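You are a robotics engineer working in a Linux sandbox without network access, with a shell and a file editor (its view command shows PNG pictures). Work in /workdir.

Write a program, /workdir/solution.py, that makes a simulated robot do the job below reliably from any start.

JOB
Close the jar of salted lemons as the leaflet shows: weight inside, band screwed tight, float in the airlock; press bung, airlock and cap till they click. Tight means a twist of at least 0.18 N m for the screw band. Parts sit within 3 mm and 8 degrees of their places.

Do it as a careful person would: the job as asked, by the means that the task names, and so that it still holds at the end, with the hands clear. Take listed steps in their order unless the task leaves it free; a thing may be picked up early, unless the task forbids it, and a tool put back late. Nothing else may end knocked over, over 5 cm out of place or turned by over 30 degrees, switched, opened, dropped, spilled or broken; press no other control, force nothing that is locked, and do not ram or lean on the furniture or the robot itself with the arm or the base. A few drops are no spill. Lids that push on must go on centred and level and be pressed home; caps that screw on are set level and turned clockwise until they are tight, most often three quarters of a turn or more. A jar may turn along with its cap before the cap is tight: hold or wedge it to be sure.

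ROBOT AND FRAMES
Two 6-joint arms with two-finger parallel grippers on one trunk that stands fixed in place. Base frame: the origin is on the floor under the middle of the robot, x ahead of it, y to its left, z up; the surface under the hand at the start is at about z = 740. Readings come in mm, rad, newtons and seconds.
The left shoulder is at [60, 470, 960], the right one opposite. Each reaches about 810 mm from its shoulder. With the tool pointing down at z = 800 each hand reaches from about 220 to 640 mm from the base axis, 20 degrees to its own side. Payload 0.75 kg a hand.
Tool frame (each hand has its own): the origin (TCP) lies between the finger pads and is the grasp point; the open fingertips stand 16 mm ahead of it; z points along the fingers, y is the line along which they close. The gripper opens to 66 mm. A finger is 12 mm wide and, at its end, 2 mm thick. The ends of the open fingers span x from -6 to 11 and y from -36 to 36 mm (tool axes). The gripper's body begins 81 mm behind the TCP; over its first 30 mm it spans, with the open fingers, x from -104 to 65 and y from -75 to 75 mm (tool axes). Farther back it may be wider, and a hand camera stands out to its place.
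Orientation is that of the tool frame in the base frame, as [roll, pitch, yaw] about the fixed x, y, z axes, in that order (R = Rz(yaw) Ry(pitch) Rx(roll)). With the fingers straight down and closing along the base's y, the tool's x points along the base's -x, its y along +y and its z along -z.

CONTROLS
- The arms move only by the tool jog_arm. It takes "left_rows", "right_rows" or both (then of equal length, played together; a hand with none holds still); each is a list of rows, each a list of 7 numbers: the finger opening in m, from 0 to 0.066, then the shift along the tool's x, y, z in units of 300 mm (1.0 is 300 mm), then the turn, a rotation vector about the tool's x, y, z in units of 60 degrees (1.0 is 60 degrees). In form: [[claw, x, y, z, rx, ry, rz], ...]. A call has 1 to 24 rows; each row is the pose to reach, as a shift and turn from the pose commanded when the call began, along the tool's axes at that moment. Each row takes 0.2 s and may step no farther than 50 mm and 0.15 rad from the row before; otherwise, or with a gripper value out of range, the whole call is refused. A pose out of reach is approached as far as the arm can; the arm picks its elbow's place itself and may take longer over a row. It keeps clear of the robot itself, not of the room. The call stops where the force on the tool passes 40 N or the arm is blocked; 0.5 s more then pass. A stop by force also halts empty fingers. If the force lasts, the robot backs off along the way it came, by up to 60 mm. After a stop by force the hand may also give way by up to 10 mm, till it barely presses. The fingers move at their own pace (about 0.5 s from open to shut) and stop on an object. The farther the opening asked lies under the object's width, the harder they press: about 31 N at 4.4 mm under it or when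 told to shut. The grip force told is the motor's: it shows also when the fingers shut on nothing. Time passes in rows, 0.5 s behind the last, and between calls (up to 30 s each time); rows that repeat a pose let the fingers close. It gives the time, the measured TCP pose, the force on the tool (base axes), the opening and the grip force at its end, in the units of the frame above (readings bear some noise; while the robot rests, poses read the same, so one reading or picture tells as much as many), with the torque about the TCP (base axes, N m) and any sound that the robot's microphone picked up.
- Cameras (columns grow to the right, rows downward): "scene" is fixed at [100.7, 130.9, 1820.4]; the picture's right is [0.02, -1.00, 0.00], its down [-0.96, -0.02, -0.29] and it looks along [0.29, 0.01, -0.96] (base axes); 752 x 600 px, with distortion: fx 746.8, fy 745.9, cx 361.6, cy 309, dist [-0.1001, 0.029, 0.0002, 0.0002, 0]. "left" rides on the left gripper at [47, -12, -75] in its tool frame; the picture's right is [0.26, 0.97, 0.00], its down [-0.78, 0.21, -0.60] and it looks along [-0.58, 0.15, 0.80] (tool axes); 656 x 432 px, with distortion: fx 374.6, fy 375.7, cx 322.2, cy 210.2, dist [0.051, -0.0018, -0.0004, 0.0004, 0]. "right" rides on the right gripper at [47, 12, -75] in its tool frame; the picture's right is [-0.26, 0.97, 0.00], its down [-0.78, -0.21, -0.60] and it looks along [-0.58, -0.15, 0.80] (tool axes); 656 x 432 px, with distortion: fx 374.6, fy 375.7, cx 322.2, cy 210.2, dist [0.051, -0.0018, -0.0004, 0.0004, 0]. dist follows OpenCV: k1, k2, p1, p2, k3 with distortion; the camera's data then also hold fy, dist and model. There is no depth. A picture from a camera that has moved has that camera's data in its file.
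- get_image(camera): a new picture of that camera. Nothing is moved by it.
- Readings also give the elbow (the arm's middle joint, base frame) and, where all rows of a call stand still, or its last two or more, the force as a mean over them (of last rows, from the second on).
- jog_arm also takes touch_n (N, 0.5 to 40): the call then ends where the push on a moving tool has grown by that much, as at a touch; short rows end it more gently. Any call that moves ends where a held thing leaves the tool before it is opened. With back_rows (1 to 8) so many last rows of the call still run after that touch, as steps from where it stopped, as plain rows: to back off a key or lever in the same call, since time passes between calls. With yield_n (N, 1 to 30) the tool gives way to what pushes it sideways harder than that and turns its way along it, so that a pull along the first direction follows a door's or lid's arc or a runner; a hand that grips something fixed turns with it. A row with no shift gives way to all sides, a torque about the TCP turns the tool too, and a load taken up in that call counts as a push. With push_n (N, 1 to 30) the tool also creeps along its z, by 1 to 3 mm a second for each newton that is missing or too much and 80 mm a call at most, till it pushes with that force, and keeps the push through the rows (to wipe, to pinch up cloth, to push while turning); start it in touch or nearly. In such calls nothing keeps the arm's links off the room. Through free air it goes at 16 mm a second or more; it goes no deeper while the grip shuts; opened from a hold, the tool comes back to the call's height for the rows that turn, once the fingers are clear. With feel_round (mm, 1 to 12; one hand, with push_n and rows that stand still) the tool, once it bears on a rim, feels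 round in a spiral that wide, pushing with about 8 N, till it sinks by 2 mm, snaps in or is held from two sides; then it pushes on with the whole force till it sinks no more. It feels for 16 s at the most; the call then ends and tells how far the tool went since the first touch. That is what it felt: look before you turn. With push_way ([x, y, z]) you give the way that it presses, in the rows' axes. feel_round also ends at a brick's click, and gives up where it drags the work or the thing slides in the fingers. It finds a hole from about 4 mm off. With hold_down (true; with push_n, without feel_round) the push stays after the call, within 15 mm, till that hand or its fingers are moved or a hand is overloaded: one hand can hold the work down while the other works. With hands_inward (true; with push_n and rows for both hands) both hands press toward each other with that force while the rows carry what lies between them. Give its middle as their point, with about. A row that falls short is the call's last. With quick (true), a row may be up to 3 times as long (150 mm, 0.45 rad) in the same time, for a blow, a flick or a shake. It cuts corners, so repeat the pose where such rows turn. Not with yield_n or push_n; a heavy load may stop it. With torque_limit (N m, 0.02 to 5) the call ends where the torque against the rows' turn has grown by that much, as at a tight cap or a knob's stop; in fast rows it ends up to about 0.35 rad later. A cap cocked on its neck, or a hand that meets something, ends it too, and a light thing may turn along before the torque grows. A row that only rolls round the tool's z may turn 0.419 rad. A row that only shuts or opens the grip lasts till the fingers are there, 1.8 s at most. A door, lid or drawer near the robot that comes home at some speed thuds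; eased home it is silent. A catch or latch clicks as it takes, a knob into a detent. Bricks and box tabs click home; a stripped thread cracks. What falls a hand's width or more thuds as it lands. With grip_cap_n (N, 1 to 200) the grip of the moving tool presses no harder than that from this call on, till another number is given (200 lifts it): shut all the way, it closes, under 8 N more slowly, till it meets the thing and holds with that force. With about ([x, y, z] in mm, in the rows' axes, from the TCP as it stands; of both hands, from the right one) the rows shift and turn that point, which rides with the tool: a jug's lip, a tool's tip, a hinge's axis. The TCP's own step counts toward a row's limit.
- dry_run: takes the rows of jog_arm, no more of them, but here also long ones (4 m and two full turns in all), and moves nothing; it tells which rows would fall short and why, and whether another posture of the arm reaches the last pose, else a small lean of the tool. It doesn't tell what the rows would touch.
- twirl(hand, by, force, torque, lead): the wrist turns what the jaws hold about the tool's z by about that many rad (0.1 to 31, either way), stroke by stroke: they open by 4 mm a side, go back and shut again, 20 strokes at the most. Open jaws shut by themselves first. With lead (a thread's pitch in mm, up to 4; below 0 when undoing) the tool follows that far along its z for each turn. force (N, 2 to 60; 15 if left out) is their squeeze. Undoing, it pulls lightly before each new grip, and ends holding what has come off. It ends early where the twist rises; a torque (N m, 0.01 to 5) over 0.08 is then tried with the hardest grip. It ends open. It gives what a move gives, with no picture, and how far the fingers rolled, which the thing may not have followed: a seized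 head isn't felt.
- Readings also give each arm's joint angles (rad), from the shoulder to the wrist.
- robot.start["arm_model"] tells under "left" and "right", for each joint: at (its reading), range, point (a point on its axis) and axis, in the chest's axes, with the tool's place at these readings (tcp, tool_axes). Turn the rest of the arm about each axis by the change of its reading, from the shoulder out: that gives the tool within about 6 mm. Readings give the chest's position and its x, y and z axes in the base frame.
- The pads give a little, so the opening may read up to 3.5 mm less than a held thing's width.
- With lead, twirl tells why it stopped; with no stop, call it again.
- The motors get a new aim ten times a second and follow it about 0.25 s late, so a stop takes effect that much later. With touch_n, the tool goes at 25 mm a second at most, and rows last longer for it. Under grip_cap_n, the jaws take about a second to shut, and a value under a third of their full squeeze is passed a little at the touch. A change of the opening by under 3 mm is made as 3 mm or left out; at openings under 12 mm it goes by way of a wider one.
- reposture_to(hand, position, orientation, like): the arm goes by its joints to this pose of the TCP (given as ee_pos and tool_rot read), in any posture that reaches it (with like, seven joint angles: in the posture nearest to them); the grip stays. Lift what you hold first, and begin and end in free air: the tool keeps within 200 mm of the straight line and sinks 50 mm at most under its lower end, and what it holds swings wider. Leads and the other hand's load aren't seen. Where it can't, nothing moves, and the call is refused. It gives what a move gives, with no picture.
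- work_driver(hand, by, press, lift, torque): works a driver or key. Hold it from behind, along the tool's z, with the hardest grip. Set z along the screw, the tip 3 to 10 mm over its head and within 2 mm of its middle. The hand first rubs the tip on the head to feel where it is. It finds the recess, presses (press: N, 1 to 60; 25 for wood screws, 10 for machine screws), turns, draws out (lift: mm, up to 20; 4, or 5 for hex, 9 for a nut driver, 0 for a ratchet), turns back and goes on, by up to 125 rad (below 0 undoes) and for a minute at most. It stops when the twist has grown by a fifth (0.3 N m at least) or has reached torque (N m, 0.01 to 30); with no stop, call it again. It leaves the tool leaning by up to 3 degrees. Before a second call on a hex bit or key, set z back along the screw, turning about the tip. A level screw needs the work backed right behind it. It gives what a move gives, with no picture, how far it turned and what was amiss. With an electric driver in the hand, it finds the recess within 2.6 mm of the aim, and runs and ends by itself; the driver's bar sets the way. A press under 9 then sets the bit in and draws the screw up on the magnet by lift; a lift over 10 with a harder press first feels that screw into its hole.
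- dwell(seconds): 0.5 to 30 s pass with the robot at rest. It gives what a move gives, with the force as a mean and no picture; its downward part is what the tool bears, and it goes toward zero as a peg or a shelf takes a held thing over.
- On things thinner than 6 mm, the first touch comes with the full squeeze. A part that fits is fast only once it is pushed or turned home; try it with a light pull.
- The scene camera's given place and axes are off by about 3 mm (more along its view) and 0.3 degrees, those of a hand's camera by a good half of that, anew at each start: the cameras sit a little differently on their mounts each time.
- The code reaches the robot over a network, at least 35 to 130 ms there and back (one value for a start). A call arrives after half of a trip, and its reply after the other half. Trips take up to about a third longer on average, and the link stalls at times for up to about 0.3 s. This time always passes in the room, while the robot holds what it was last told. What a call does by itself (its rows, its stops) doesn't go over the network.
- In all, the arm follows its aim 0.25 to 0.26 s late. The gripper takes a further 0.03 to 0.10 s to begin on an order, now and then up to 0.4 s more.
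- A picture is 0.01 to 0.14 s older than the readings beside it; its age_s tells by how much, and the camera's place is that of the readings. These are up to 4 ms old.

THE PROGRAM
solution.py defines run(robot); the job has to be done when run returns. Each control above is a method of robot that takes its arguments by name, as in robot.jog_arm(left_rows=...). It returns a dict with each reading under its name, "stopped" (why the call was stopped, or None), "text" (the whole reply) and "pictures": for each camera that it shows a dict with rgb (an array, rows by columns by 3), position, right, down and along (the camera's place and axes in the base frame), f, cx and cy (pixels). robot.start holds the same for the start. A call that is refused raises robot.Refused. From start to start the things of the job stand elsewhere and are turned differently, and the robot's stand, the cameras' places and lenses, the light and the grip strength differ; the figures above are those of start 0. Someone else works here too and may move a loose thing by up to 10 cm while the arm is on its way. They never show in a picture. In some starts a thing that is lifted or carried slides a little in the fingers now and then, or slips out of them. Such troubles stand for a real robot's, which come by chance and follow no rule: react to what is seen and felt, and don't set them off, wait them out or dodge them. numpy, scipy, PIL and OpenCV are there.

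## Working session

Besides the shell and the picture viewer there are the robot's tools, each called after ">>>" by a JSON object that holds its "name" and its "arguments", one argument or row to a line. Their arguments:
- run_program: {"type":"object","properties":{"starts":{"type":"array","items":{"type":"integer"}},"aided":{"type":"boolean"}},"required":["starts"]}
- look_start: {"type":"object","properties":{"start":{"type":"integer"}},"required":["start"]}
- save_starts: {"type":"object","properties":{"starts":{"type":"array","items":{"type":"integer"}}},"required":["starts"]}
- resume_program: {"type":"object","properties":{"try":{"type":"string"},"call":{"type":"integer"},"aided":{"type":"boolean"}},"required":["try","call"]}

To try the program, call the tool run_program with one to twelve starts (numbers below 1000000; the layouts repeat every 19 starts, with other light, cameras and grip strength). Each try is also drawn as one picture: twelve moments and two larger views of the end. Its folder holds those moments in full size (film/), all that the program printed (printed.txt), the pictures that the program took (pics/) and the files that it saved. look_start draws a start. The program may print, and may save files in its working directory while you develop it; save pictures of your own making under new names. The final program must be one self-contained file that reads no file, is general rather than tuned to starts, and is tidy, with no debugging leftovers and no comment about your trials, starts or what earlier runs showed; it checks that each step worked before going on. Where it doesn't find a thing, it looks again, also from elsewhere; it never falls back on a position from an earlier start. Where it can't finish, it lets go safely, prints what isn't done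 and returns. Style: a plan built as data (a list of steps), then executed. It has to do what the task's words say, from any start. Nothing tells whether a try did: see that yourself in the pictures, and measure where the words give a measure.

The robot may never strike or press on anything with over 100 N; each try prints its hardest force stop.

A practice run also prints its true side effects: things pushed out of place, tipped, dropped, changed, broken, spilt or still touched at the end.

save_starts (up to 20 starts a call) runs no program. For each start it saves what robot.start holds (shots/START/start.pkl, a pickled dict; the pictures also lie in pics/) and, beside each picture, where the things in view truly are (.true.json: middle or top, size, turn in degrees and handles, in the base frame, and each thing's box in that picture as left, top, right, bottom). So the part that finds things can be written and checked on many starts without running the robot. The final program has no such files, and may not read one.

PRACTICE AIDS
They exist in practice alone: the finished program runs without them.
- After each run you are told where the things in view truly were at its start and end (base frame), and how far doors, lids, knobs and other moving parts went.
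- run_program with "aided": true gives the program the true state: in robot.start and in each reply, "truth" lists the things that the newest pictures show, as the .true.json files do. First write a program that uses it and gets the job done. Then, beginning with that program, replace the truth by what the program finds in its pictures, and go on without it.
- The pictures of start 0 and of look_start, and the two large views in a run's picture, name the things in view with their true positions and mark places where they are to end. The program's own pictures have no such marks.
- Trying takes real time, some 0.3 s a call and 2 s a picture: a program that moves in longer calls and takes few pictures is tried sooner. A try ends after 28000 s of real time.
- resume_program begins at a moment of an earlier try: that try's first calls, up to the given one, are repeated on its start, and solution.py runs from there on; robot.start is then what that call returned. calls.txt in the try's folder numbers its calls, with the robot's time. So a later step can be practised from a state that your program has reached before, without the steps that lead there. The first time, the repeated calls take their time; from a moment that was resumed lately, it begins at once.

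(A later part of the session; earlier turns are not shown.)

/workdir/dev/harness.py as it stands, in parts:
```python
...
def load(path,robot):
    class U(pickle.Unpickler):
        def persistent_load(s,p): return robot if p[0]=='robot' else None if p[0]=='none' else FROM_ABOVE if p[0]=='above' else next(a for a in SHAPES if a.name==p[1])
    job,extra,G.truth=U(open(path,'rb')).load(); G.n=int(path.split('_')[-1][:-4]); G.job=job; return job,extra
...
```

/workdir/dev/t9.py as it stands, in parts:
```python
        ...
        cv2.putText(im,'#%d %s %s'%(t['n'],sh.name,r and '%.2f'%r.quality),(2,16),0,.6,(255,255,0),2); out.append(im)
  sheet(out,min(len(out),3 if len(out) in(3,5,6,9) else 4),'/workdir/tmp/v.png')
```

>>> {"name": "run_program", "arguments": {
  "starts": [100,101,102,103,104,105,106,107,108,109]
}}

```text
start 100: the program ran to its end; ended at 772 s after 667 calls; force stops 1, the hardest at 73 N; side effects: none; picture: runs/073_start100/film.png
truly, at the start (base frame, mm): lemon jar middle [455.0, -79.0, 807.0], turned -143.0 degrees; brown weight middle [399.0, 206.0, 751.0], turned 169.0 degrees; white jar lid middle [333.0, -139.0, 750.0], turned -177.0 degrees; orange float middle [359.0, -20.0, 756.0], turned 178.0 degrees; screw band middle [353.0, 68.0, 749.0], turned 179.0 degrees; red bung middle [410.0, 285.0, 750.0], turned 131.0 degrees; airlock cup middle [447.0, 93.0, 756.0], turned -26.0 degrees; green airlock cap middle [488.0, -242.0, 746.0], turned 48.0 degrees; airlock drainer middle [480.0, 230.0, 754.0], turned -90.0 degrees
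truly, at the end (base frame, mm): lemon jar middle [699.0, -208.0, 786.0], turned -91.0 degrees; white jar lid middle [770.0, -212.0, 781.0], turned -96.0 degrees; orange float middle [359.0, -20.0, 756.0], turned 178.0 degrees; screw band middle [764.0, -212.0, 782.0], turned -93.0 degrees; red bung middle [781.0, -214.0, 799.0], turned 88.0 degrees; airlock cup middle [447.0, 93.0, 756.0], turned -26.0 degrees; green airlock cap middle [488.0, -242.0, 746.0], turned 48.0 degrees; airlock drainer middle [480.0, 230.0, 754.0], turned -90.0 degrees; green pizza box lid flap middle [280.0, -745.0, 741.0], turned to 0.0 degrees (shut 90.0, open 0.0)
truly, parts that move: green pizza box lid flap turns from 90 (shut) to 0 (open) degrees: 0 at the start, 0 to 0 on the way, 0 at the end
press the bung: the bung isn't on the jar
place the bung: the bung isn't where it was
place the bung: the bung isn't where it was
place the bung: the bung isn't on the jar
place the bung: the bung isn't where it was
place the bung: the bung isn't on the jar
place the bung: the bung isn't on the jar
place the bung: the bung isn't on the jar
place the bung: the bung isn't on the jar
place the bung: the bung isn't on the jar
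place the bung: the bung isn't on the jar
place the bung: the bung isn't on the jar
Giving up: Setback("the bung isn't on the jar")
Not done: place the bung
Not done: press the bung
Not done: place the airlock cup
Not done: press the airlock cup
Not done: place the float
Not done: place the cap
Not done: press the cap

start 101: the program ran to its end; ended at 572 s after 467 calls; force stops 0; side effects: none; picture: runs/073_start101/film.png
truly, at the start (base frame, mm): lemon jar middle [438.0, 112.0, 807.0], turned 75.0 degrees; brown weight middle [444.0, 12.0, 751.0], turned 5.0 degrees; white jar lid middle [364.0, -46.0, 750.0], turned 175.0 degrees; orange float middle [516.0, 20.0, 756.0], turned 94.0 degrees; screw band middle [637.0, -230.0, 749.0], turned 110.0 degrees; red bung middle [513.0, 405.0, 750.0], turned 170.0 degrees; airlock cup middle [440.0, -97.0, 756.0], turned 76.0 degrees; green airlock cap middle [478.0, -92.0, 746.0], turned 119.0 degrees; airlock drainer middle [530.0, 280.0, 754.0], turned -90.0 degrees; leaflet middle [711.0, 60.0, 873.0], turned -90.0 degrees
truly, at the end (base frame, mm): lemon jar middle [438.0, 113.0, 807.0], turned 74.0 degrees; white jar lid middle [439.0, 113.0, 879.0], turned 114.0 degrees; orange float middle [438.0, 111.0, 926.0], turned 94.0 degrees; screw band middle [438.0, 113.0, 872.0], turned -26.0 degrees; red bung middle [439.0, 113.0, 889.0], turned 140.0 degrees; airlock cup middle [439.0, 113.0, 915.0], turned 69.0 degrees; green airlock cap middle [439.0, 113.0, 943.0], turned 153.0 degrees; green pizza box lid flap middle [330.0, -695.0, 741.0], turned to 0.0 degrees (shut 90.0, open 0.0); airlock drainer middle [530.0, 280.0, 754.0], turned -90.0 degrees
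truly, parts that move: green pizza box lid flap turns from 90 (shut) to 0 (open) degrees: 0 at the start, 0 to 0 on the way, 0 at the end
place the cap: the cap isn't where it was

start 102: the program ran to its end; ended at 746 s after 592 calls; force stops 0; side effects: none; picture: runs/073_start102/film.png
truly, at the start (base frame, mm): lemon jar middle [514.0, -44.0, 807.0], turned -9.0 degrees; brown weight middle [355.0, 21.0, 751.0], turned -103.0 degrees; white jar lid middle [402.0, -78.0, 750.0], turned 89.0 degrees; orange float middle [536.0, 149.0, 756.0], turned 87.0 degrees; screw band middle [379.0, -238.0, 749.0], turned 136.0 degrees; red bung middle [457.0, 102.0, 750.0], turned -24.0 degrees; airlock cup middle [572.0, 209.0, 756.0], turned 160.0 degrees; green airlock cap middle [518.0, -144.0, 746.0], turned -72.0 degrees; airlock drainer middle [539.0, 250.0, 754.0], turned -122.0 degrees; leaflet middle [711.0, 60.0, 873.0], turned -90.0 degrees
truly, at the end (base frame, mm): lemon jar middle [511.0, -51.0, 807.0], turned -21.0 degrees; white jar lid middle [511.0, -50.0, 879.0], turned 128.0 degrees; orange float middle [509.0, -48.0, 926.0], turned 5.0 degrees; screw band middle [511.0, -51.0, 872.0], turned 147.0 degrees; red bung middle [511.0, -50.0, 890.0], turned -86.0 degrees; airlock cup middle [511.0, -50.0, 915.0], turned -34.0 degrees; green airlock cap middle [511.0, -50.0, 943.0], turned -92.0 degrees; green pizza box lid flap middle [330.0, -695.0, 741.0], turned to 0.0 degrees (shut 90.0, open 0.0); airlock drainer middle [538.0, 251.0, 754.0], turned -120.0 degrees
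truly, parts that move: green pizza box lid flap turns from 90 (shut) to 0 (open) degrees: 0 at the start, 0 to 0 on the way, 0 at the end
press the cap: the cap hasn't clicked

start 103: the program ran to its end; ended at 676 s after 543 calls; force stops 0; side effects: none; picture: runs/073_start103/film.png
truly, at the start (base frame, mm): lemon jar middle [473.0, 2.0, 807.0], turned -85.0 degrees; brown weight middle [354.0, 99.0, 751.0], turned 88.0 degrees; white jar lid middle [321.0, -127.0, 750.0], turned 66.0 degrees; orange float middle [426.0, -205.0, 756.0], turned -42.0 degrees; screw band middle [353.0, -22.0, 749.0], turned 135.0 degrees; red bung middle [324.0, 171.0, 750.0], turned 114.0 degrees; airlock cup middle [430.0, 105.0, 756.0], turned -141.0 degrees; green airlock cap middle [508.0, -325.0, 746.0], turned 23.0 degrees; airlock drainer middle [480.0, 230.0, 754.0], turned -90.0 degrees; leaflet middle [650.0, 45.0, 873.0], turned -88.0 degrees
truly, at the end (base frame, mm): lemon jar middle [471.0, 2.0, 807.0], turned -91.0 degrees; white jar lid middle [471.0, 1.0, 879.0], turned 168.0 degrees; orange float middle [470.0, 0.0, 926.0], turned -102.0 degrees; screw band middle [471.0, 2.0, 872.0], turned -131.0 degrees; red bung middle [471.0, 1.0, 890.0], turned 167.0 degrees; airlock cup middle [471.0, 1.0, 915.0], turned 139.0 degrees; green airlock cap middle [471.0, 1.0, 943.0], turned 130.0 degrees; airlock drainer middle [480.0, 230.0, 754.0], turned -90.0 degrees; green pizza box lid flap middle [280.0, -745.0, 741.0], turned to 0.0 degrees (shut 90.0, open 0.0)
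truly, parts that move: green pizza box lid flap turns from 90 (shut) to 0 (open) degrees: 0 at the start, 0 to 0 on the way, 0 at the end

start 104: the program ran to its end; ended at 509 s after 346 calls; force stops 0; side effects: none; picture: runs/073_start104/film.png
truly, at the start (base frame, mm): lemon jar middle [342.0, -124.0, 807.0], turned 157.0 degrees; brown weight middle [455.0, 24.0, 751.0], turned 157.0 degrees; white jar lid middle [596.0, -295.0, 750.0], turned -75.0 degrees; orange float middle [438.0, -191.0, 756.0], turned -62.0 degrees; screw band middle [327.0, 23.0, 749.0], turned 150.0 degrees; red bung middle [395.0, 224.0, 750.0], turned -39.0 degrees; airlock cup middle [308.0, 130.0, 756.0], turned 127.0 degrees; green airlock cap middle [348.0, 113.0, 746.0], turned 171.0 degrees; airlock drainer middle [480.0, 230.0, 754.0], turned -90.0 degrees; leaflet middle [644.0, 33.0, 873.0], turned -95.0 degrees
truly, at the end (base frame, mm): lemon jar middle [342.0, -124.0, 807.0], turned 157.0 degrees; brown weight middle [349.0, -127.0, 864.0], turned -148.0 degrees; white jar lid middle [596.0, -295.0, 750.0], turned -75.0 degrees; orange float middle [438.0, -191.0, 756.0], turned -62.0 degrees; screw band middle [327.0, 23.0, 749.0], turned 150.0 degrees; red bung middle [395.0, 224.0, 750.0], turned -39.0 degrees; airlock cup middle [308.0, 130.0, 756.0], turned 127.0 degrees; green airlock cap middle [348.0, 113.0, 746.0], turned 171.0 degrees; airlock drainer middle [480.0, 230.0, 754.0], turned -90.0 degrees; green pizza box lid flap middle [280.0, -745.0, 741.0], turned to 0.0 degrees (shut 90.0, open 0.0)
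truly, parts that move: green pizza box lid flap turns from 90 (shut) to 0 (open) degrees: 0 at the start, 0 to 0 on the way, 0 at the end; green pizza box right lid wing turns from 90 (shut) to 0 (open) degrees: 0 at the start, 0 to 0 on the way, 0 at the end; green pizza box lid turns from 90 (shut) to 0 (open) degrees: 0 at the start, 0 to 0 on the way, 0 at the end; green pizza box left lid wing turns from 90 (shut) to 0 (open) degrees: 0 at the start, 0 to 0 on the way, 0 at the end
place the weight: stopped (right hand): the held thing left the tool; the commanded pose is now the measured one
place the weight: the weight sits askew
place the weight: the weight isn't where it was
place the weight: the weight sits askew
place the weight: the weight isn't where it was
place the weight: the weight sits askew
place the weight: the weight isn't where it was
place the weight: the weight sits askew
place the weight: the weight isn't where it was
place the weight: the weight sits askew
place the weight: the weight isn't where it was
place the weight: the weight sits askew
Giving up: Setback('the weight sits askew')
Not done: place the weight
Not done: place the lid
Not done: place the band
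Not done: screw the band
Not done: place the bung
Not done: press the bung
Not done: place the airlock cup
Not done: press the airlock cup
Not done: place the float
Not done: place the cap
Not done: press the cap

start 105: the program ran to its end; ended at 694 s after 553 calls; force stops 0; side effects: none; picture: runs/073_start105/film.png
truly, at the start (base frame, mm): lemon jar middle [527.0, 100.0, 807.0], turned -32.0 degrees; brown weight middle [363.0, 184.0, 751.0], turned 16.0 degrees; white jar lid middle [455.0, -185.0, 750.0], turned 92.0 degrees; orange float middle [564.0, -107.0, 756.0], turned 157.0 degrees; screw band middle [484.0, -48.0, 749.0], turned -166.0 degrees; red bung middle [397.0, 122.0, 750.0], turned 170.0 degrees; airlock cup middle [314.0, 152.0, 756.0], turned -104.0 degrees; green airlock cap middle [567.0, -218.0, 746.0], turned -31.0 degrees; airlock drainer middle [530.0, 280.0, 754.0], turned -90.0 degrees
truly, at the end (base frame, mm): lemon jar middle [525.0, 101.0, 807.0], turned -35.0 degrees; brown weight middle [526.0, 101.0, 855.0], turned -168.0 degrees; white jar lid middle [526.0, 102.0, 879.0], turned 98.0 degrees; orange float middle [523.0, 103.0, 926.0], turned -173.0 degrees; screw band middle [525.0, 101.0, 872.0], turned -63.0 degrees; red bung middle [526.0, 102.0, 890.0], turned 142.0 degrees; airlock cup middle [526.0, 102.0, 915.0], turned -137.0 degrees; green airlock cap middle [526.0, 102.0, 943.0], turned 10.0 degrees; green pizza box lid flap middle [330.0, -695.0, 741.0], turned to 0.0 degrees (shut 90.0, open 0.0); airlock drainer middle [530.0, 280.0, 754.0], turned -90.0 degrees
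truly, parts that move: green pizza box lid flap turns from 90 (shut) to 0 (open) degrees: 0 at the start, 0 to 0 on the way, 0 at the end

start 106: the program ran to its end; ended at 725 s after 556 calls; force stops 0; side effects: none; picture: runs/073_start106/film.png
truly, at the start (base frame, mm): lemon jar middle [382.0, 23.0, 807.0], turned -13.0 degrees; brown weight middle [422.0, 133.0, 751.0], turned 141.0 degrees; white jar lid middle [440.0, -108.0, 750.0], turned -113.0 degrees; orange float middle [330.0, 185.0, 756.0], turned -87.0 degrees; screw band middle [514.0, -255.0, 749.0], turned -79.0 degrees; red bung middle [393.0, 271.0, 750.0], turned -102.0 degrees; airlock cup middle [577.0, 307.0, 756.0], turned -85.0 degrees; green airlock cap middle [502.0, -16.0, 746.0], turned -87.0 degrees; airlock drainer middle [480.0, 280.0, 754.0], turned -90.0 degrees; leaflet middle [649.0, 47.0, 873.0], turned -89.0 degrees
truly, at the end (base frame, mm): lemon jar middle [383.0, 24.0, 807.0], turned -17.0 degrees; white jar lid middle [383.0, 24.0, 879.0], turned 153.0 degrees; orange float middle [382.0, 25.0, 926.0], turned -118.0 degrees; screw band middle [383.0, 24.0, 872.0], turned 173.0 degrees; red bung middle [383.0, 24.0, 890.0], turned -53.0 degrees; airlock cup middle [383.0, 24.0, 915.0], turned 167.0 degrees; green airlock cap middle [383.0, 23.0, 944.0], turned -108.0 degrees; airlock drainer middle [480.0, 280.0, 754.0], turned -90.0 degrees; green pizza box lid flap middle [280.0, -695.0, 741.0], turned to 0.0 degrees (shut 90.0, open 0.0)
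truly, parts that move: green pizza box lid flap turns from 90 (shut) to 0 (open) degrees: 0 at the start, 0 to 0 on the way, 0 at the end
place the bung: the bung isn't where it was
place the bung: the bung sits askew

start 107: the program ran to its end; ended at 629 s after 488 calls; force stops 0; side effects: none; picture: runs/073_start107/film.png
truly, at the start (base frame, mm): lemon jar middle [429.0, 139.0, 807.0], turned 95.0 degrees; brown weight middle [289.0, 265.0, 751.0], turned -70.0 degrees; white jar lid middle [482.0, -199.0, 750.0], turned -149.0 degrees; orange float middle [335.0, 3.0, 756.0], turned -73.0 degrees; screw band middle [373.0, -197.0, 749.0], turned -29.0 degrees; red bung middle [337.0, 128.0, 750.0], turned -15.0 degrees; airlock cup middle [486.0, 390.0, 756.0], turned 79.0 degrees; green airlock cap middle [407.0, -74.0, 746.0], turned 109.0 degrees; airlock drainer middle [442.0, 342.0, 754.0], turned -80.0 degrees; leaflet middle [600.0, 78.0, 873.0], turned -91.0 degrees; salt mill middle [640.0, 420.0, 830.0], turned -90.0 degrees
truly, at the end (base frame, mm): lemon jar middle [429.0, 139.0, 807.0], turned 90.0 degrees; brown weight middle [431.0, 139.0, 855.0], turned -73.0 degrees; white jar lid middle [430.0, 139.0, 879.0], turned -44.0 degrees; orange float middle [428.0, 140.0, 926.0], turned -63.0 degrees; screw band middle [429.0, 139.0, 872.0], turned -86.0 degrees; red bung middle [430.0, 139.0, 890.0], turned -112.0 degrees; airlock cup middle [430.0, 139.0, 915.0], turned 112.0 degrees; green airlock cap middle [430.0, 139.0, 943.0], turned 129.0 degrees; airlock drainer middle [442.0, 342.0, 754.0], turned -80.0 degrees; green pizza box lid flap middle [230.0, -645.0, 741.0], turned to 0.0 degrees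 (shut 90.0, open 0.0); pot of basil middle [595.0, -450.0, 865.0], turned -70.0 degrees; green pizza box right lid wing middle [322.0, -739.0, 741.0], turned to 0.0 degrees (shut 90.0, open 0.0); green pizza box lid middle [230.0, -742.0, 741.0], turned to 0.0 degrees (shut 90.0, open 0.0); salt mill middle [640.0, 420.0, 830.0], turned -90.0 degrees
truly, parts that move: green pizza box lid flap turns from 90 (shut) to 0 (open) degrees: 0 at the start, 0 to 0 on the way, 0 at the end; green pizza box right lid wing turns from 90 (shut) to 0 (open) degrees: 0 at the start, 0 to 0 on the way, 0 at the end; green pizza box lid turns from 90 (shut) to 0 (open) degrees: 0 at the start, 0 to 0 on the way, 0 at the end; green pizza box left lid wing turns from 90 (shut) to 0 (open) degrees: 0 at the start, 0 to 0 on the way, 0 at the end
place the airlock cup: the airlock cup isn't where it was
place the airlock cup: the arm finds no way (it found no way there; nothing moved)

start 108: the program ran to its end; ended at 690 s after 565 calls; force stops 0; side effects: none; picture: runs/073_start108/film.png
truly, at the start (base frame, mm): lemon jar middle [347.0, -138.0, 807.0], turned 97.0 degrees; brown weight middle [357.0, 158.0, 751.0], turned -62.0 degrees; white jar lid middle [452.0, -181.0, 750.0], turned -22.0 degrees; orange float middle [370.0, -40.0, 756.0], turned 70.0 degrees; screw band middle [290.0, -257.0, 749.0], turned 173.0 degrees; red bung middle [304.0, 13.0, 750.0], turned 150.0 degrees; airlock cup middle [408.0, 53.0, 756.0], turned -99.0 degrees; green airlock cap middle [473.0, -264.0, 746.0], turned 143.0 degrees; leaflet middle [600.0, 79.0, 873.0], turned -91.0 degrees; airlock drainer middle [430.0, 280.0, 754.0], turned -90.0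 degrees; pot of basil middle [595.0, -500.0, 865.0], turned -70.0 degrees
truly, at the end (base frame, mm): lemon jar middle [346.0, -139.0, 807.0], turned 96.0 degrees; brown weight middle [346.0, -141.0, 855.0], turned 170.0 degrees; white jar lid middle [346.0, -139.0, 879.0], turned 26.0 degrees; orange float middle [205.0, -123.0, 753.0], turned 179.0 degrees; screw band middle [346.0, -139.0, 872.0], turned 13.0 degrees; red bung middle [205.0, -78.0, 756.0], turned 1.0 degrees; airlock cup middle [205.0, -104.0, 756.0], turned 1.0 degrees; green airlock cap middle [473.0, -264.0, 746.0], turned 143.0 degrees; airlock drainer middle [430.0, 280.0, 754.0], turned -90.0 degrees; green pizza box lid flap middle [230.0, -695.0, 741.0], turned to 0.0 degrees (shut 90.0, open 0.0); pot of basil middle [595.0, -500.0, 865.0], turned -70.0 degrees; salt mill middle [640.0, 370.0, 830.0], turned -90.0 degrees
truly, parts that move: green pizza box lid flap turns from 90 (shut) to 0 (open) degrees: 0 at the start, 0 to 0 on the way, 0 at the end
place the float: the float isn't on the jar
press the airlock cup: the fingers didn't get the airlock cup
press the airlock cup: the fingers didn't get the airlock cup
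press the airlock cup: the fingers didn't get the airlock cup
press the airlock cup: the fingers didn't get the airlock cup
press the airlock cup: the fingers didn't get the airlock cup
press the airlock cup: the fingers didn't get the airlock cup
press the airlock cup: the fingers didn't get the airlock cup
press the airlock cup: the fingers didn't get the airlock cup
press the airlock cup: the fingers didn't get the airlock cup
press the airlock cup: the fingers didn't get the airlock cup
press the airlock cup: the fingers didn't get the airlock cup
press the airlock cup: the fingers didn't get the airlock cup
Giving up: Setback("the fingers didn't get the airlock cup")
Not done: press the airlock cup
Not done: place the float
Not done: place the cap
Not done: press the cap

start 109: the program ran to its end; ended at 573 s after 458 calls; force stops 0; side effects: none; picture: runs/073_start109/film.png
truly, at the start (base frame, mm): lemon jar middle [440.0, 91.0, 807.0], turned 85.0 degrees; brown weight middle [560.0, 385.0, 751.0], turned 68.0 degrees; white jar lid middle [387.0, -209.0, 750.0], turned -179.0 degrees; orange float middle [448.0, -139.0, 756.0], turned 133.0 degrees; screw band middle [322.0, 53.0, 749.0], turned 4.0 degrees; red bung middle [313.0, 134.0, 750.0], turned 173.0 degrees; airlock cup middle [440.0, 262.0, 756.0], turned -100.0 degrees; green airlock cap middle [323.0, -32.0, 746.0], turned 53.0 degrees; airlock drainer middle [422.0, 348.0, 754.0], turned -100.0 degrees; leaflet middle [620.0, 122.0, 873.0], turned -90.0 degrees; salt mill middle [640.0, 420.0, 830.0], turned -90.0 degrees
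truly, at the end (base frame, mm): lemon jar middle [440.0, 90.0, 807.0], turned 84.0 degrees; white jar lid middle [441.0, 90.0, 879.0], turned -70.0 degrees; orange float middle [439.0, 89.0, 926.0], turned 142.0 degrees; screw band middle [440.0, 90.0, 872.0], turned 146.0 degrees; red bung middle [441.0, 90.0, 890.0], turned 176.0 degrees; airlock cup middle [441.0, 90.0, 915.0], turned -131.0 degrees; green airlock cap middle [441.0, 90.0, 943.0], turned 73.0 degrees; airlock drainer middle [422.0, 348.0, 754.0], turned -100.0 degrees; green pizza box lid flap middle [230.0, -645.0, 741.0], turned to 0.0 degrees (shut 90.0, open 0.0); pot of basil middle [595.0, -450.0, 865.0], turned -70.0 degrees; green pizza box right lid wing middle [322.0, -739.0, 741.0], turned to 0.0 degrees (shut 90.0, open 0.0); green pizza box lid middle [230.0, -742.0, 741.0], turned to 0.0 degrees (shut 90.0, open 0.0); salt mill middle [640.0, 420.0, 830.0], turned -90.0 degrees; green pizza box left lid wing middle [138.0, -739.0, 741.0], turned to 0.0 degrees (shut 90.0, open 0.0)
truly, parts that move: green pizza box lid flap turns from 90 (shut) to 0 (open) degrees: 0 at the start, 0 to 0 on the way, 0 at the end; green pizza box lid turns from 90 (shut) to 0 (open) degrees: 0 at the start, 0 to 0 on the way, 0 at the end; green pizza box left lid wing turns from 90 (shut) to 0 (open) degrees: 0 at the start, 0 to 0 on the way, 0 at the end; green pizza box right lid wing turns from 90 (shut) to 0 (open) degrees: 0 at the start, 0 to 0 on the way, 0 at the end
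```

View /workdir/runs/073_start100/film.png

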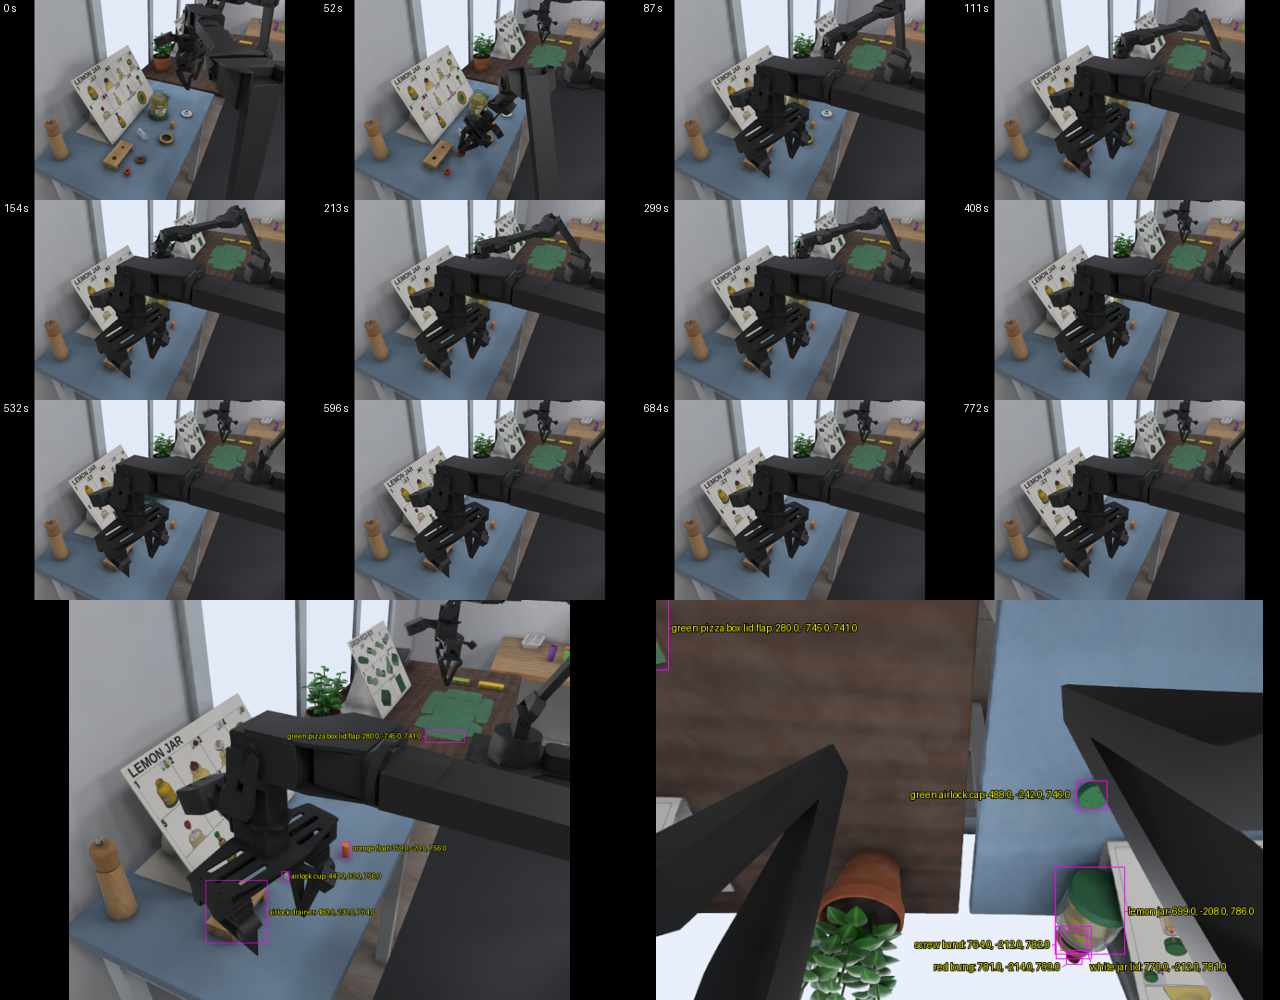

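```bash
cd /workdir && ls runs/073_start100 runs/073_start100/film; head -3 runs/073_start100/calls.txt; grep -vn "jog_arm$\|get_image$\|reposture_to$" runs/073_start100/calls.txt | head; awk 'NR>=280 && NR<=400 {printf "%s:%s:%s ", $1,$2,substr($4,1,3)}' runs/073_start100/calls.txt; ls runs/073_start100/pics/*.png | sed 's/.*\///;s/.png//' | sort -n | tr '\n' ' '
```

```text
runs/073_start100:
calls.txt
film
film.png
pics
printed.txt
solution.py

runs/073_start100/film:
00_0s.png
01_52s.png
02_87s.png
03_111s.png
04_154s.png
05_213s.png
06_299s.png
07_408s.png
08_532s.png
09_596s.png
10_684s.png
11_772s.png
1 1.8 s reposture_to
2 3.6 s reposture_to
3 3.6 s get_image
280:346.3:jog 281:346.4:get 282:347.5:jog 283:347.6:get 284:349.1:jog 285:350.8:rep 286:352.0:jog 287:353.8:jog 288:353.9:get 289:355.1:jog 290:356.1:jog 291:357.1:jog 292:358.0:jog 293:359.0:jog 294:360.2:jog 295:361.4:jog 296:361.4:get 297:362.6:jog 298:364.2:jog 299:365.8:jog 300:367.3:jog 301:368.9:jog 302:369.9:jog 303:372.1:jog 304:373.9:jog 305:375.2:jog 306:376.1:rep 307:376.2:get 308:380.3:rep 309:382.6:rep 310:383.5:jog 311:383.6:get 312:384.7:jog 313:384.7:get 314:385.8:rep 315:387.4:jog 316:388.8:jog 317:390.0:jog 318:390.9:jog 319:391.9:jog 320:393.3:jog 321:394.9:jog 322:396.1:jog 323:397.7:jog 324:399.3:jog 325:400.6:rep 326:400.6:get 327:402.2:rep 328:402.4:get 329:405.0:rep 330:405.1:get 331:407.9:rep 332:408.0:get 333:409.5:rep 334:409.6:get 335:411.1:rep 336:411.2:get 337:412.9:rep 338:413.0:get 339:414.9:rep 340:415.0:get 341:417.6:rep 342:418.9:rep 343:418.9:get 344:420.3:rep 345:420.4:get 346:422.1:rep 347:422.2:get 348:424.3:rep 349:424.3:get 350:426.6:rep 351:428.4:rep 352:429.4:rep 353:429.5:get 354:430.8:rep 355:432.6:rep 356:433.6:rep 357:433.7:get 358:436.1:jog 359:437.1:rep 360:438.7:rep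 361:439.8:rep 362:441.0:jog 363:441.0:get 364:444.2:jog 365:445.4:rep 366:447.4:rep 367:447.4:get 368:449.0:jog 369:450.4:rep 370:450.4:get 371:452.0:rep 372:452.2:get 373:453.9:rep 374:454.0:get 375:456.0:rep 376:456.1:get 377:458.6:rep 378:459.9:rep 379:460.0:get 380:461.4:rep 381:461.4:get 382:463.2:rep 383:463.2:get 384:465.3:rep 385:465.6:get 386:467.8:rep 387:469.6:rep 388:470.6:rep 389:470.7:get 390:472.1:rep 391:473.8:rep 392:474.9:rep 393:474.9:get 394:477.4:jog 395:478.4:rep 396:480.0:rep 397:481.1:rep 398:482.5:jog 399:482.5:get 400:485.7:jog 000_left 000_right 000_scene 003_scene 005_left 007_left 009_left 012_left 015_right 017_right 020_right 022_right 029_left 032_left 039_left 043_left 046_left 051_left 057_left 067_left 076_right 078_right 089_right 094_right 096_right 102_right 106_right 115_right 120_right 122_right 130_right 143_right 145_right 150_right 159_right 168_right 174_right 176_right 217_right 219_right 261_right 263_right 279_right 281_right 294_right 301_left 303_left 310_left 323_left 325_left 331_left 339_left 351_left 355_right 357_right 371_right 373_right 375_right 377_scene 379_right 381_right 383_right 385_right 388_left 390_left 392_left 394_left 398_right 403_right 409_right 413_scene 416_right 418_right 420_right 422_right 425_left 427_left 429_left 431_left 435_right 440_right 446_right 450_scene 453_right 455_right 457_right 459_right 462_left 464_left 466_left 468_left 472_right 477_right 482_right 484_right 486_right 489_scene 491_right 494_right 498_right 504_right 508_scene 511_right 513_right 515_right 517_right 520_left 522_left 524_left 526_left 530_right 534_right 536_right 539_right 542_scene 544_right 546_right 548_right 550_right 553_left 555_left 557_left 559_left 563_right 565_right 567_right 570_scene 572_right 574_right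 576_right 578_right 581_left 583_left 585_left 587_left 591_right 593_right 595_right 598_scene 600_right 602_right 604_right 606_right 609_left 611_left 613_left 615_left 619_right 621_right 623_right 626_scene 628_right 630_right 632_right 634_right 637_left 639_left 641_left 643_left 647_right 649_right 651_right 654_scene 656_right 658_right 660_right 662_right 665_left 667_left 669_left 671_left 675_right 677_right 679_right 682_scene 684_right 686_right 688_right 690_right 693_left 695_left 697_left 699_left 703_right 705_right 707_right 
```

```bash
cd /workdir && cat > dev/pv.py <<'E'
"""pv.py RUN pic numbers -> tmp/v.png"""
import cv2,glob,sys,numpy as np
d=glob.glob('/workdir/runs/%s*%s'%tuple(sys.argv[1].split(':')))[0]
ims=[]
for n in sys.argv[2:]:
    f=glob.glob(d+'/pics/%03d_*.png'%int(n))[0]; im=cv2.resize(cv2.imread(f),(500,330),interpolation=cv2.INTER_AREA); cv2.putText(im,f.split('/')[-1][:-4],(5,22),0,0.7,(0,255,255),2); ims.append(im)
c=3 if len(ims)>4 else 2
while len(ims)%c: ims.append(ims[0]*0)
cv2.imwrite('/workdir/tmp/v.png',np.vstack([np.hstack(ims[i:i+c]) for i in range(0,len(ims),c)]))
E
python dev/pv.py 073:100 331 339 351 355 357 371 373 375 377; cat runs/073_start100/pics/357_right.json | head -c 900
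```

```text
{"position": [370.5, -108.4, 1038.7], "right": [-0.4114, 0.908, 0.0797], "down": [0.6948, 0.2558, 0.6722], "along": [0.5899, 0.332, -0.736], "f": 374.6, "cx": 322.2, "cy": 210.2, "fy": 375.7, "dist": [0.051, -0.0018, -0.0004, 0.0004, 0], "model": "radial", "age_s": 0.025}
```

View /workdir/tmp/v.png

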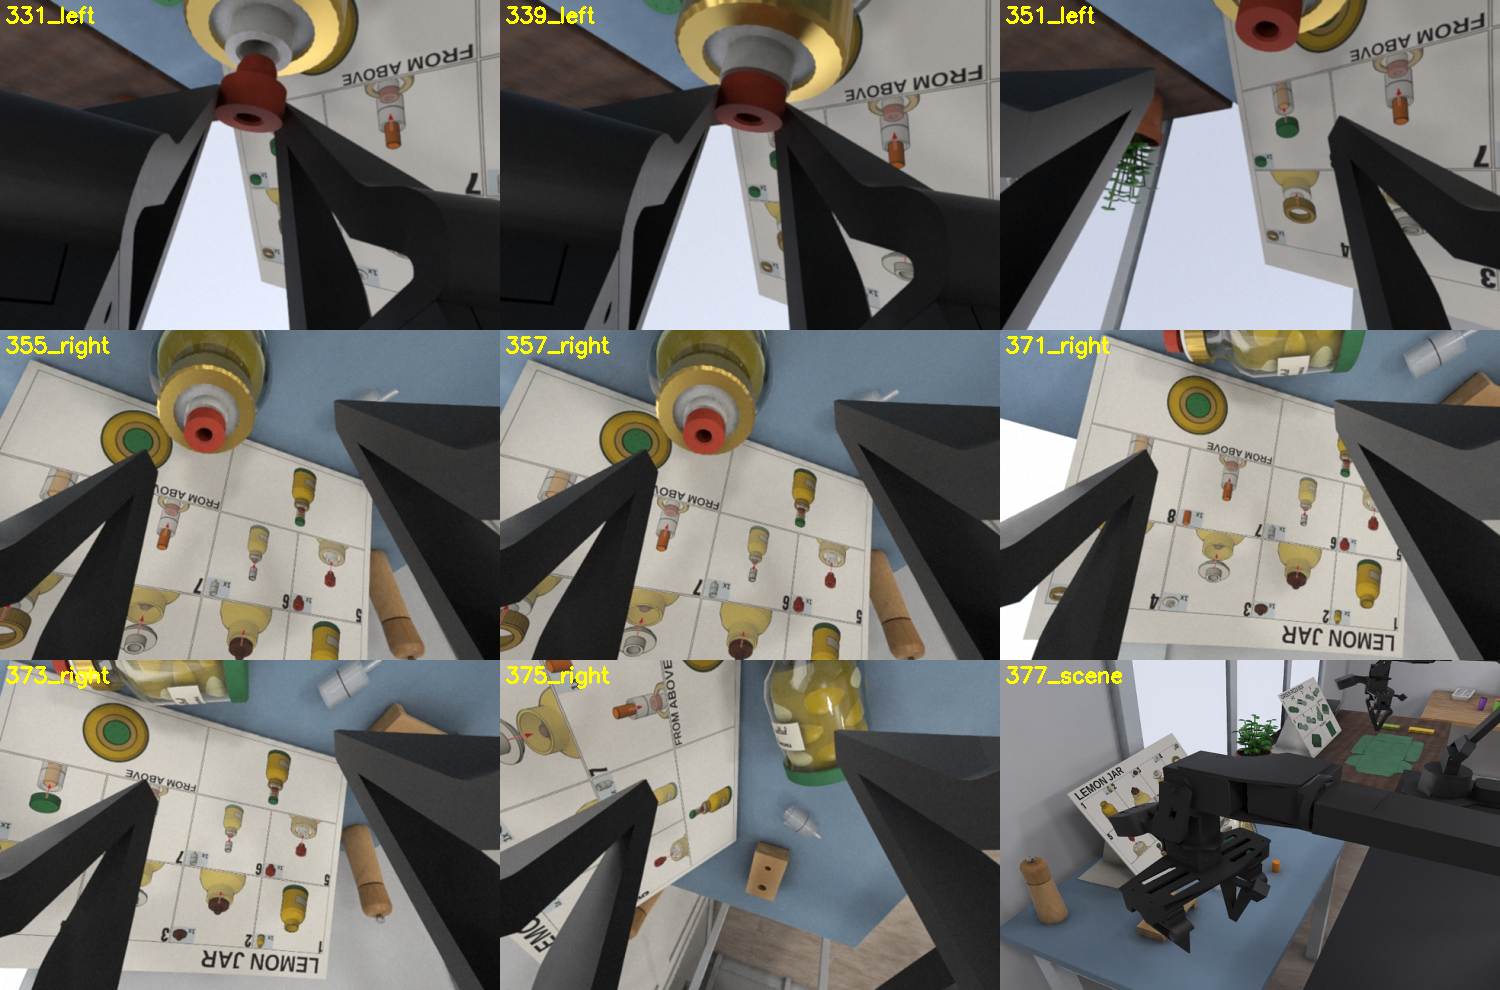

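```bash
cd /workdir && cp solution.py dev/old/final_v1.py && cat > solution.py <<'E'
def run(robot):
    s=robot.start
    print('\n'.join(l for l in s['text'].split('\n') if not l.startswith(('left','chest','truth'))))
    for t in s.get('truth') or []:
        if t['name'] in ('lemon jar','red bung'): print(t['name'],t['centre'])
    robot.get_image(camera='right'); robot.get_image(camera='scene')
E
```

```text
(no output)
```

>>> {"name": "resume_program", "arguments": {
  "try": "073_start100",
  "call": 320
}}

```text
start 100: the program ran to its end; ended at 393 s after 2 calls; force stops 0; side effects: none; picture: runs/074_start100/film.png
truly, at the start (base frame, mm): lemon jar middle [455.0, -79.0, 807.0], turned -143.0 degrees; brown weight middle [399.0, 206.0, 751.0], turned 169.0 degrees; white jar lid middle [333.0, -139.0, 750.0], turned -177.0 degrees; orange float middle [359.0, -20.0, 756.0], turned 178.0 degrees; screw band middle [353.0, 68.0, 749.0], turned 179.0 degrees; red bung middle [410.0, 285.0, 750.0], turned 131.0 degrees; airlock cup middle [447.0, 93.0, 756.0], turned -26.0 degrees; green airlock cap middle [488.0, -242.0, 746.0], turned 48.0 degrees; airlock drainer middle [480.0, 230.0, 754.0], turned -90.0 degrees
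truly, at the end (base frame, mm): lemon jar middle [454.0, -80.0, 807.0], turned -145.0 degrees; brown weight middle [456.0, -81.0, 855.0], turned 77.0 degrees; white jar lid middle [455.0, -80.0, 879.0], turned -80.0 degrees; orange float middle [359.0, -20.0, 756.0], turned 178.0 degrees; screw band middle [454.0, -80.0, 872.0], turned -121.0 degrees; red bung middle [454.0, -80.0, 891.0], turned 87.0 degrees; airlock cup middle [447.0, 93.0, 756.0], turned -26.0 degrees; leaflet middle [638.0, -20.0, 873.0], turned -89.0 degrees; airlock drainer middle [480.0, 230.0, 754.0], turned -90.0 degrees
time_s: 393.2
right_ee_pos: [461.5, -81.2, 922.2]
right_tool_rot: [3.091, 0.122, -2.468]
right_ft_force: [15.5, 13.7, 0.5]
right_torque: [-0.36, 0.18, 0.02]
right_gripper_width: 11.5
right_gripper_force: 0.0
right_joint angles: [0.754, 0.684, 0.0, 1.002, 0.042, 1.332, 0.07]
right_elbow: [231.9, -308.0, 1155.1]
right joints allow a turn about the tool's z of: [2.967, -3.142]
```

>>> {"name": "resume_program", "arguments": {
  "try": "073_start100",
  "call": 322
}}

```text
start 100: the program ran to its end; ended at 397 s after 2 calls; force stops 0; side effects: fj bung is still touched; picture: runs/075_start100/film.png
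truly, at the start (base frame, mm): lemon jar middle [455.0, -79.0, 807.0], turned -143.0 degrees; brown weight middle [399.0, 206.0, 751.0], turned 169.0 degrees; white jar lid middle [333.0, -139.0, 750.0], turned -177.0 degrees; orange float middle [359.0, -20.0, 756.0], turned 178.0 degrees; screw band middle [353.0, 68.0, 749.0], turned 179.0 degrees; red bung middle [410.0, 285.0, 750.0], turned 131.0 degrees; airlock cup middle [447.0, 93.0, 756.0], turned -26.0 degrees; green airlock cap middle [488.0, -242.0, 746.0], turned 48.0 degrees; airlock drainer middle [480.0, 230.0, 754.0], turned -90.0 degrees
truly, at the end (base frame, mm): lemon jar middle [454.0, -80.0, 807.0], turned -145.0 degrees; white jar lid middle [455.0, -80.0, 879.0], turned -80.0 degrees; orange float middle [359.0, -20.0, 756.0], turned 178.0 degrees; screw band middle [454.0, -80.0, 872.0], turned -121.0 degrees; red bung middle [454.0, -81.0, 891.0], turned 87.0 degrees; airlock cup middle [447.0, 93.0, 756.0], turned -26.0 degrees; leaflet middle [638.0, -20.0, 873.0], turned -89.0 degrees; airlock drainer middle [480.0, 230.0, 754.0], turned -90.0 degrees
time_s: 396.4
right_ee_pos: [461.1, -81.5, 920.7]
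right_tool_rot: [3.091, 0.122, -2.468]
right_ft_force: [1.4, 0.4, 8.3]
right_torque: [-0.28, 0.21, 0.02]
right_gripper_width: 11.5
right_gripper_force: 0.0
right_joint angles: [0.754, 0.682, 0.0, 1.009, 0.042, 1.325, 0.07]
right_elbow: [231.9, -309.0, 1155.1]
right joints allow a turn about the tool's z of: [2.967, -3.142]
```

```bash
cd /workdir && python - <<'E'
import cv2,glob,json,numpy as np
d='runs/073_start100/pics/'
out=[]
def crop(f,p,r=45):
    im=cv2.imread(f); j=json.load(open(f[:-4]+'.json'))
    p=np.array(p,float)-j['position']; c=np.array([p@j['right'],p@j['down'],p@j['along']])
    u=np.array([j['cx']+j['f']*c[0]/c[2],j['cy']+j['f']*c[1]/c[2]]); rr=r*j['f']/c[2]; k=180/rr
    ok=c[2]>0 and 0<u[0]<im.shape[1] and 0<u[1]<im.shape[0]
    o=cv2.warpAffine(im,np.array([[k,0,180-k*u[0]],[0,k,180-k*u[1]]]),(360,360),flags=cv2.INTER_CUBIC); cv2.putText(o,f.split('/')[-1][:-4],(3,18),0,.6,(0,255,255),2)
    return o if ok else None
for n in (339,351,355,357): out.append(crop(glob.glob(d+'%d_*.png'%n)[0],[455,-79,890],35))
for f in sorted(glob.glob(d+'*right.png')):
    n=int(f.split('/')[-1][:3])
    if 378<n<520:
        o=crop(f,[770,-212,785],70)
        if o is not None: out.append(o)
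out=[o for o in out if o is not None][:12]
while len(out)%4: out.append(out[0]*0)
cv2.imwrite('tmp/v.png',np.vstack([np.hstack(out[i:i+4]) for i in range(0,len(out),4)]))
E
```

```text
(no output)
```

View /workdir/tmp/v.png

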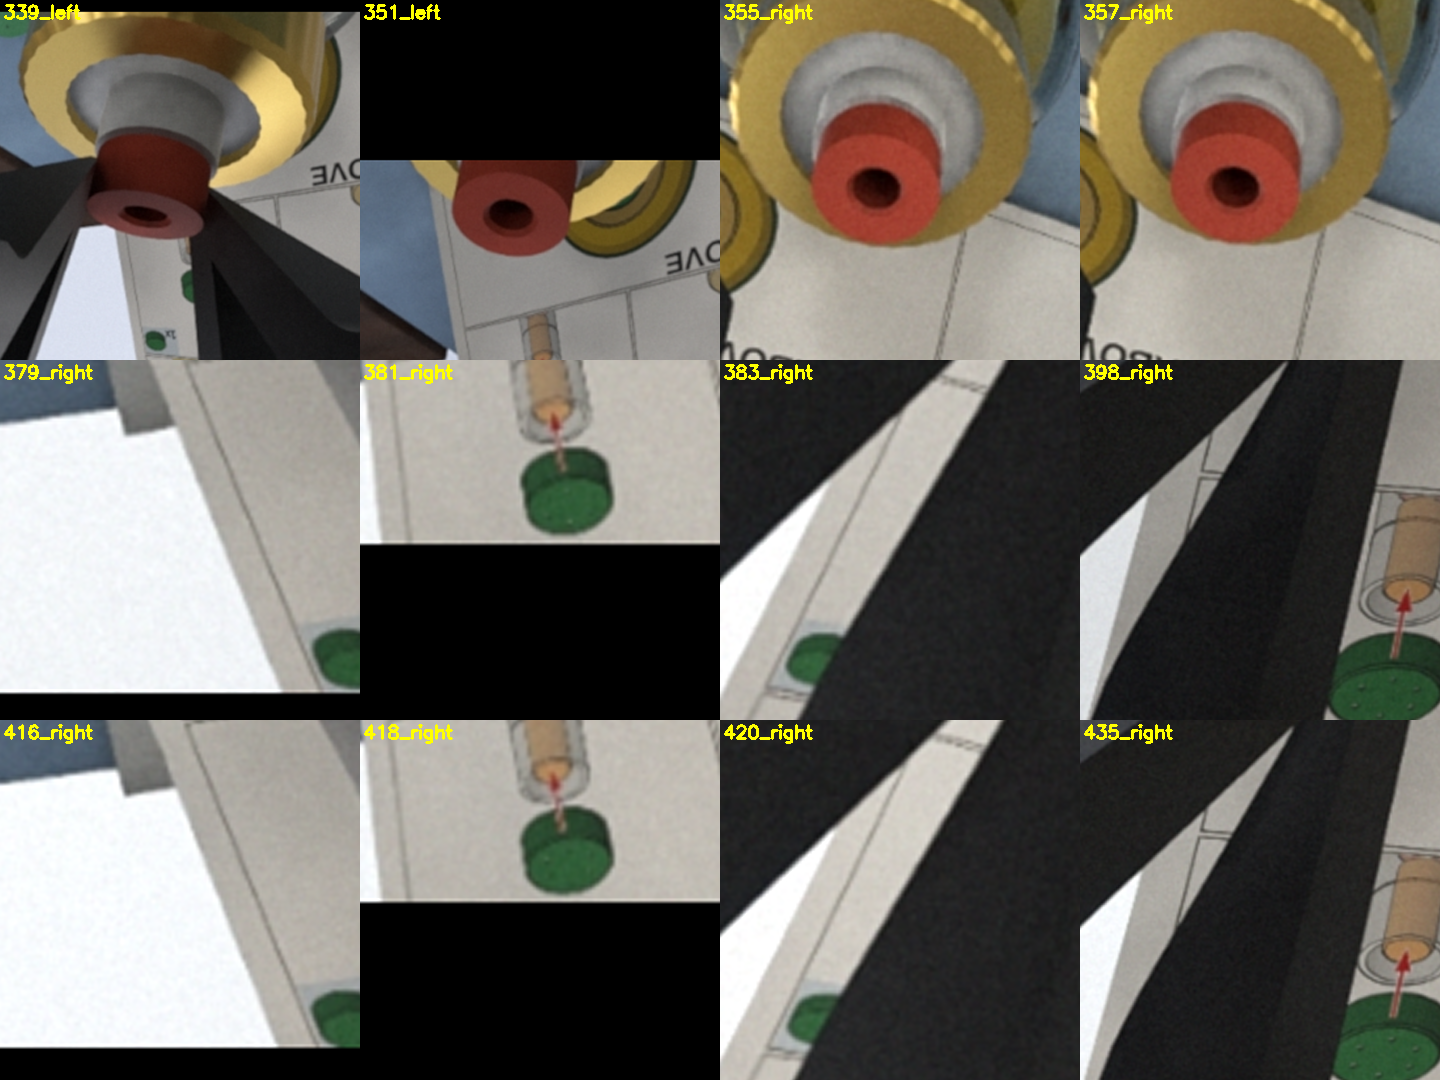

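```bash
cd /workdir && python - <<'E'
import cv2,glob,numpy as np
d='runs/073_start100/pics/'
a=cv2.imread(d+'371_right.png')[0:110,180:500]; b=cv2.imread(d+'373_right.png')[0:110,30:350]
f=cv2.imread('runs/073_start100/film.png')[850:980,1020:1180]
o=[cv2.resize(x,None,fx=3,fy=3,interpolation=cv2.INTER_CUBIC) for x in (a,b)]
f=cv2.resize(f,(540,660),interpolation=cv2.INTER_CUBIC)
cv2.imwrite('tmp/v.png',np.hstack([np.vstack(o),f]))
E
python dev/pv.py 073:100 379 381 383 385 388 390 392 394 398; cp tmp/v.png tmp/b.png; python - <<'E'
import cv2,glob,numpy as np
d='/workdir/runs/073_start100/pics/'
a=cv2.imread(d+'371_right.png')[0:110,180:500]; b=cv2.imread(d+'373_right.png')[0:110,30:350]
o=[cv2.resize(x,(750,258),interpolation=cv2.INTER_CUBIC) for x in (a,b)]
cv2.imwrite('/workdir/tmp/v.png',np.vstack([np.hstack(o),cv2.imread('/workdir/tmp/b.png')]))
E
```

```text
(no output)
```

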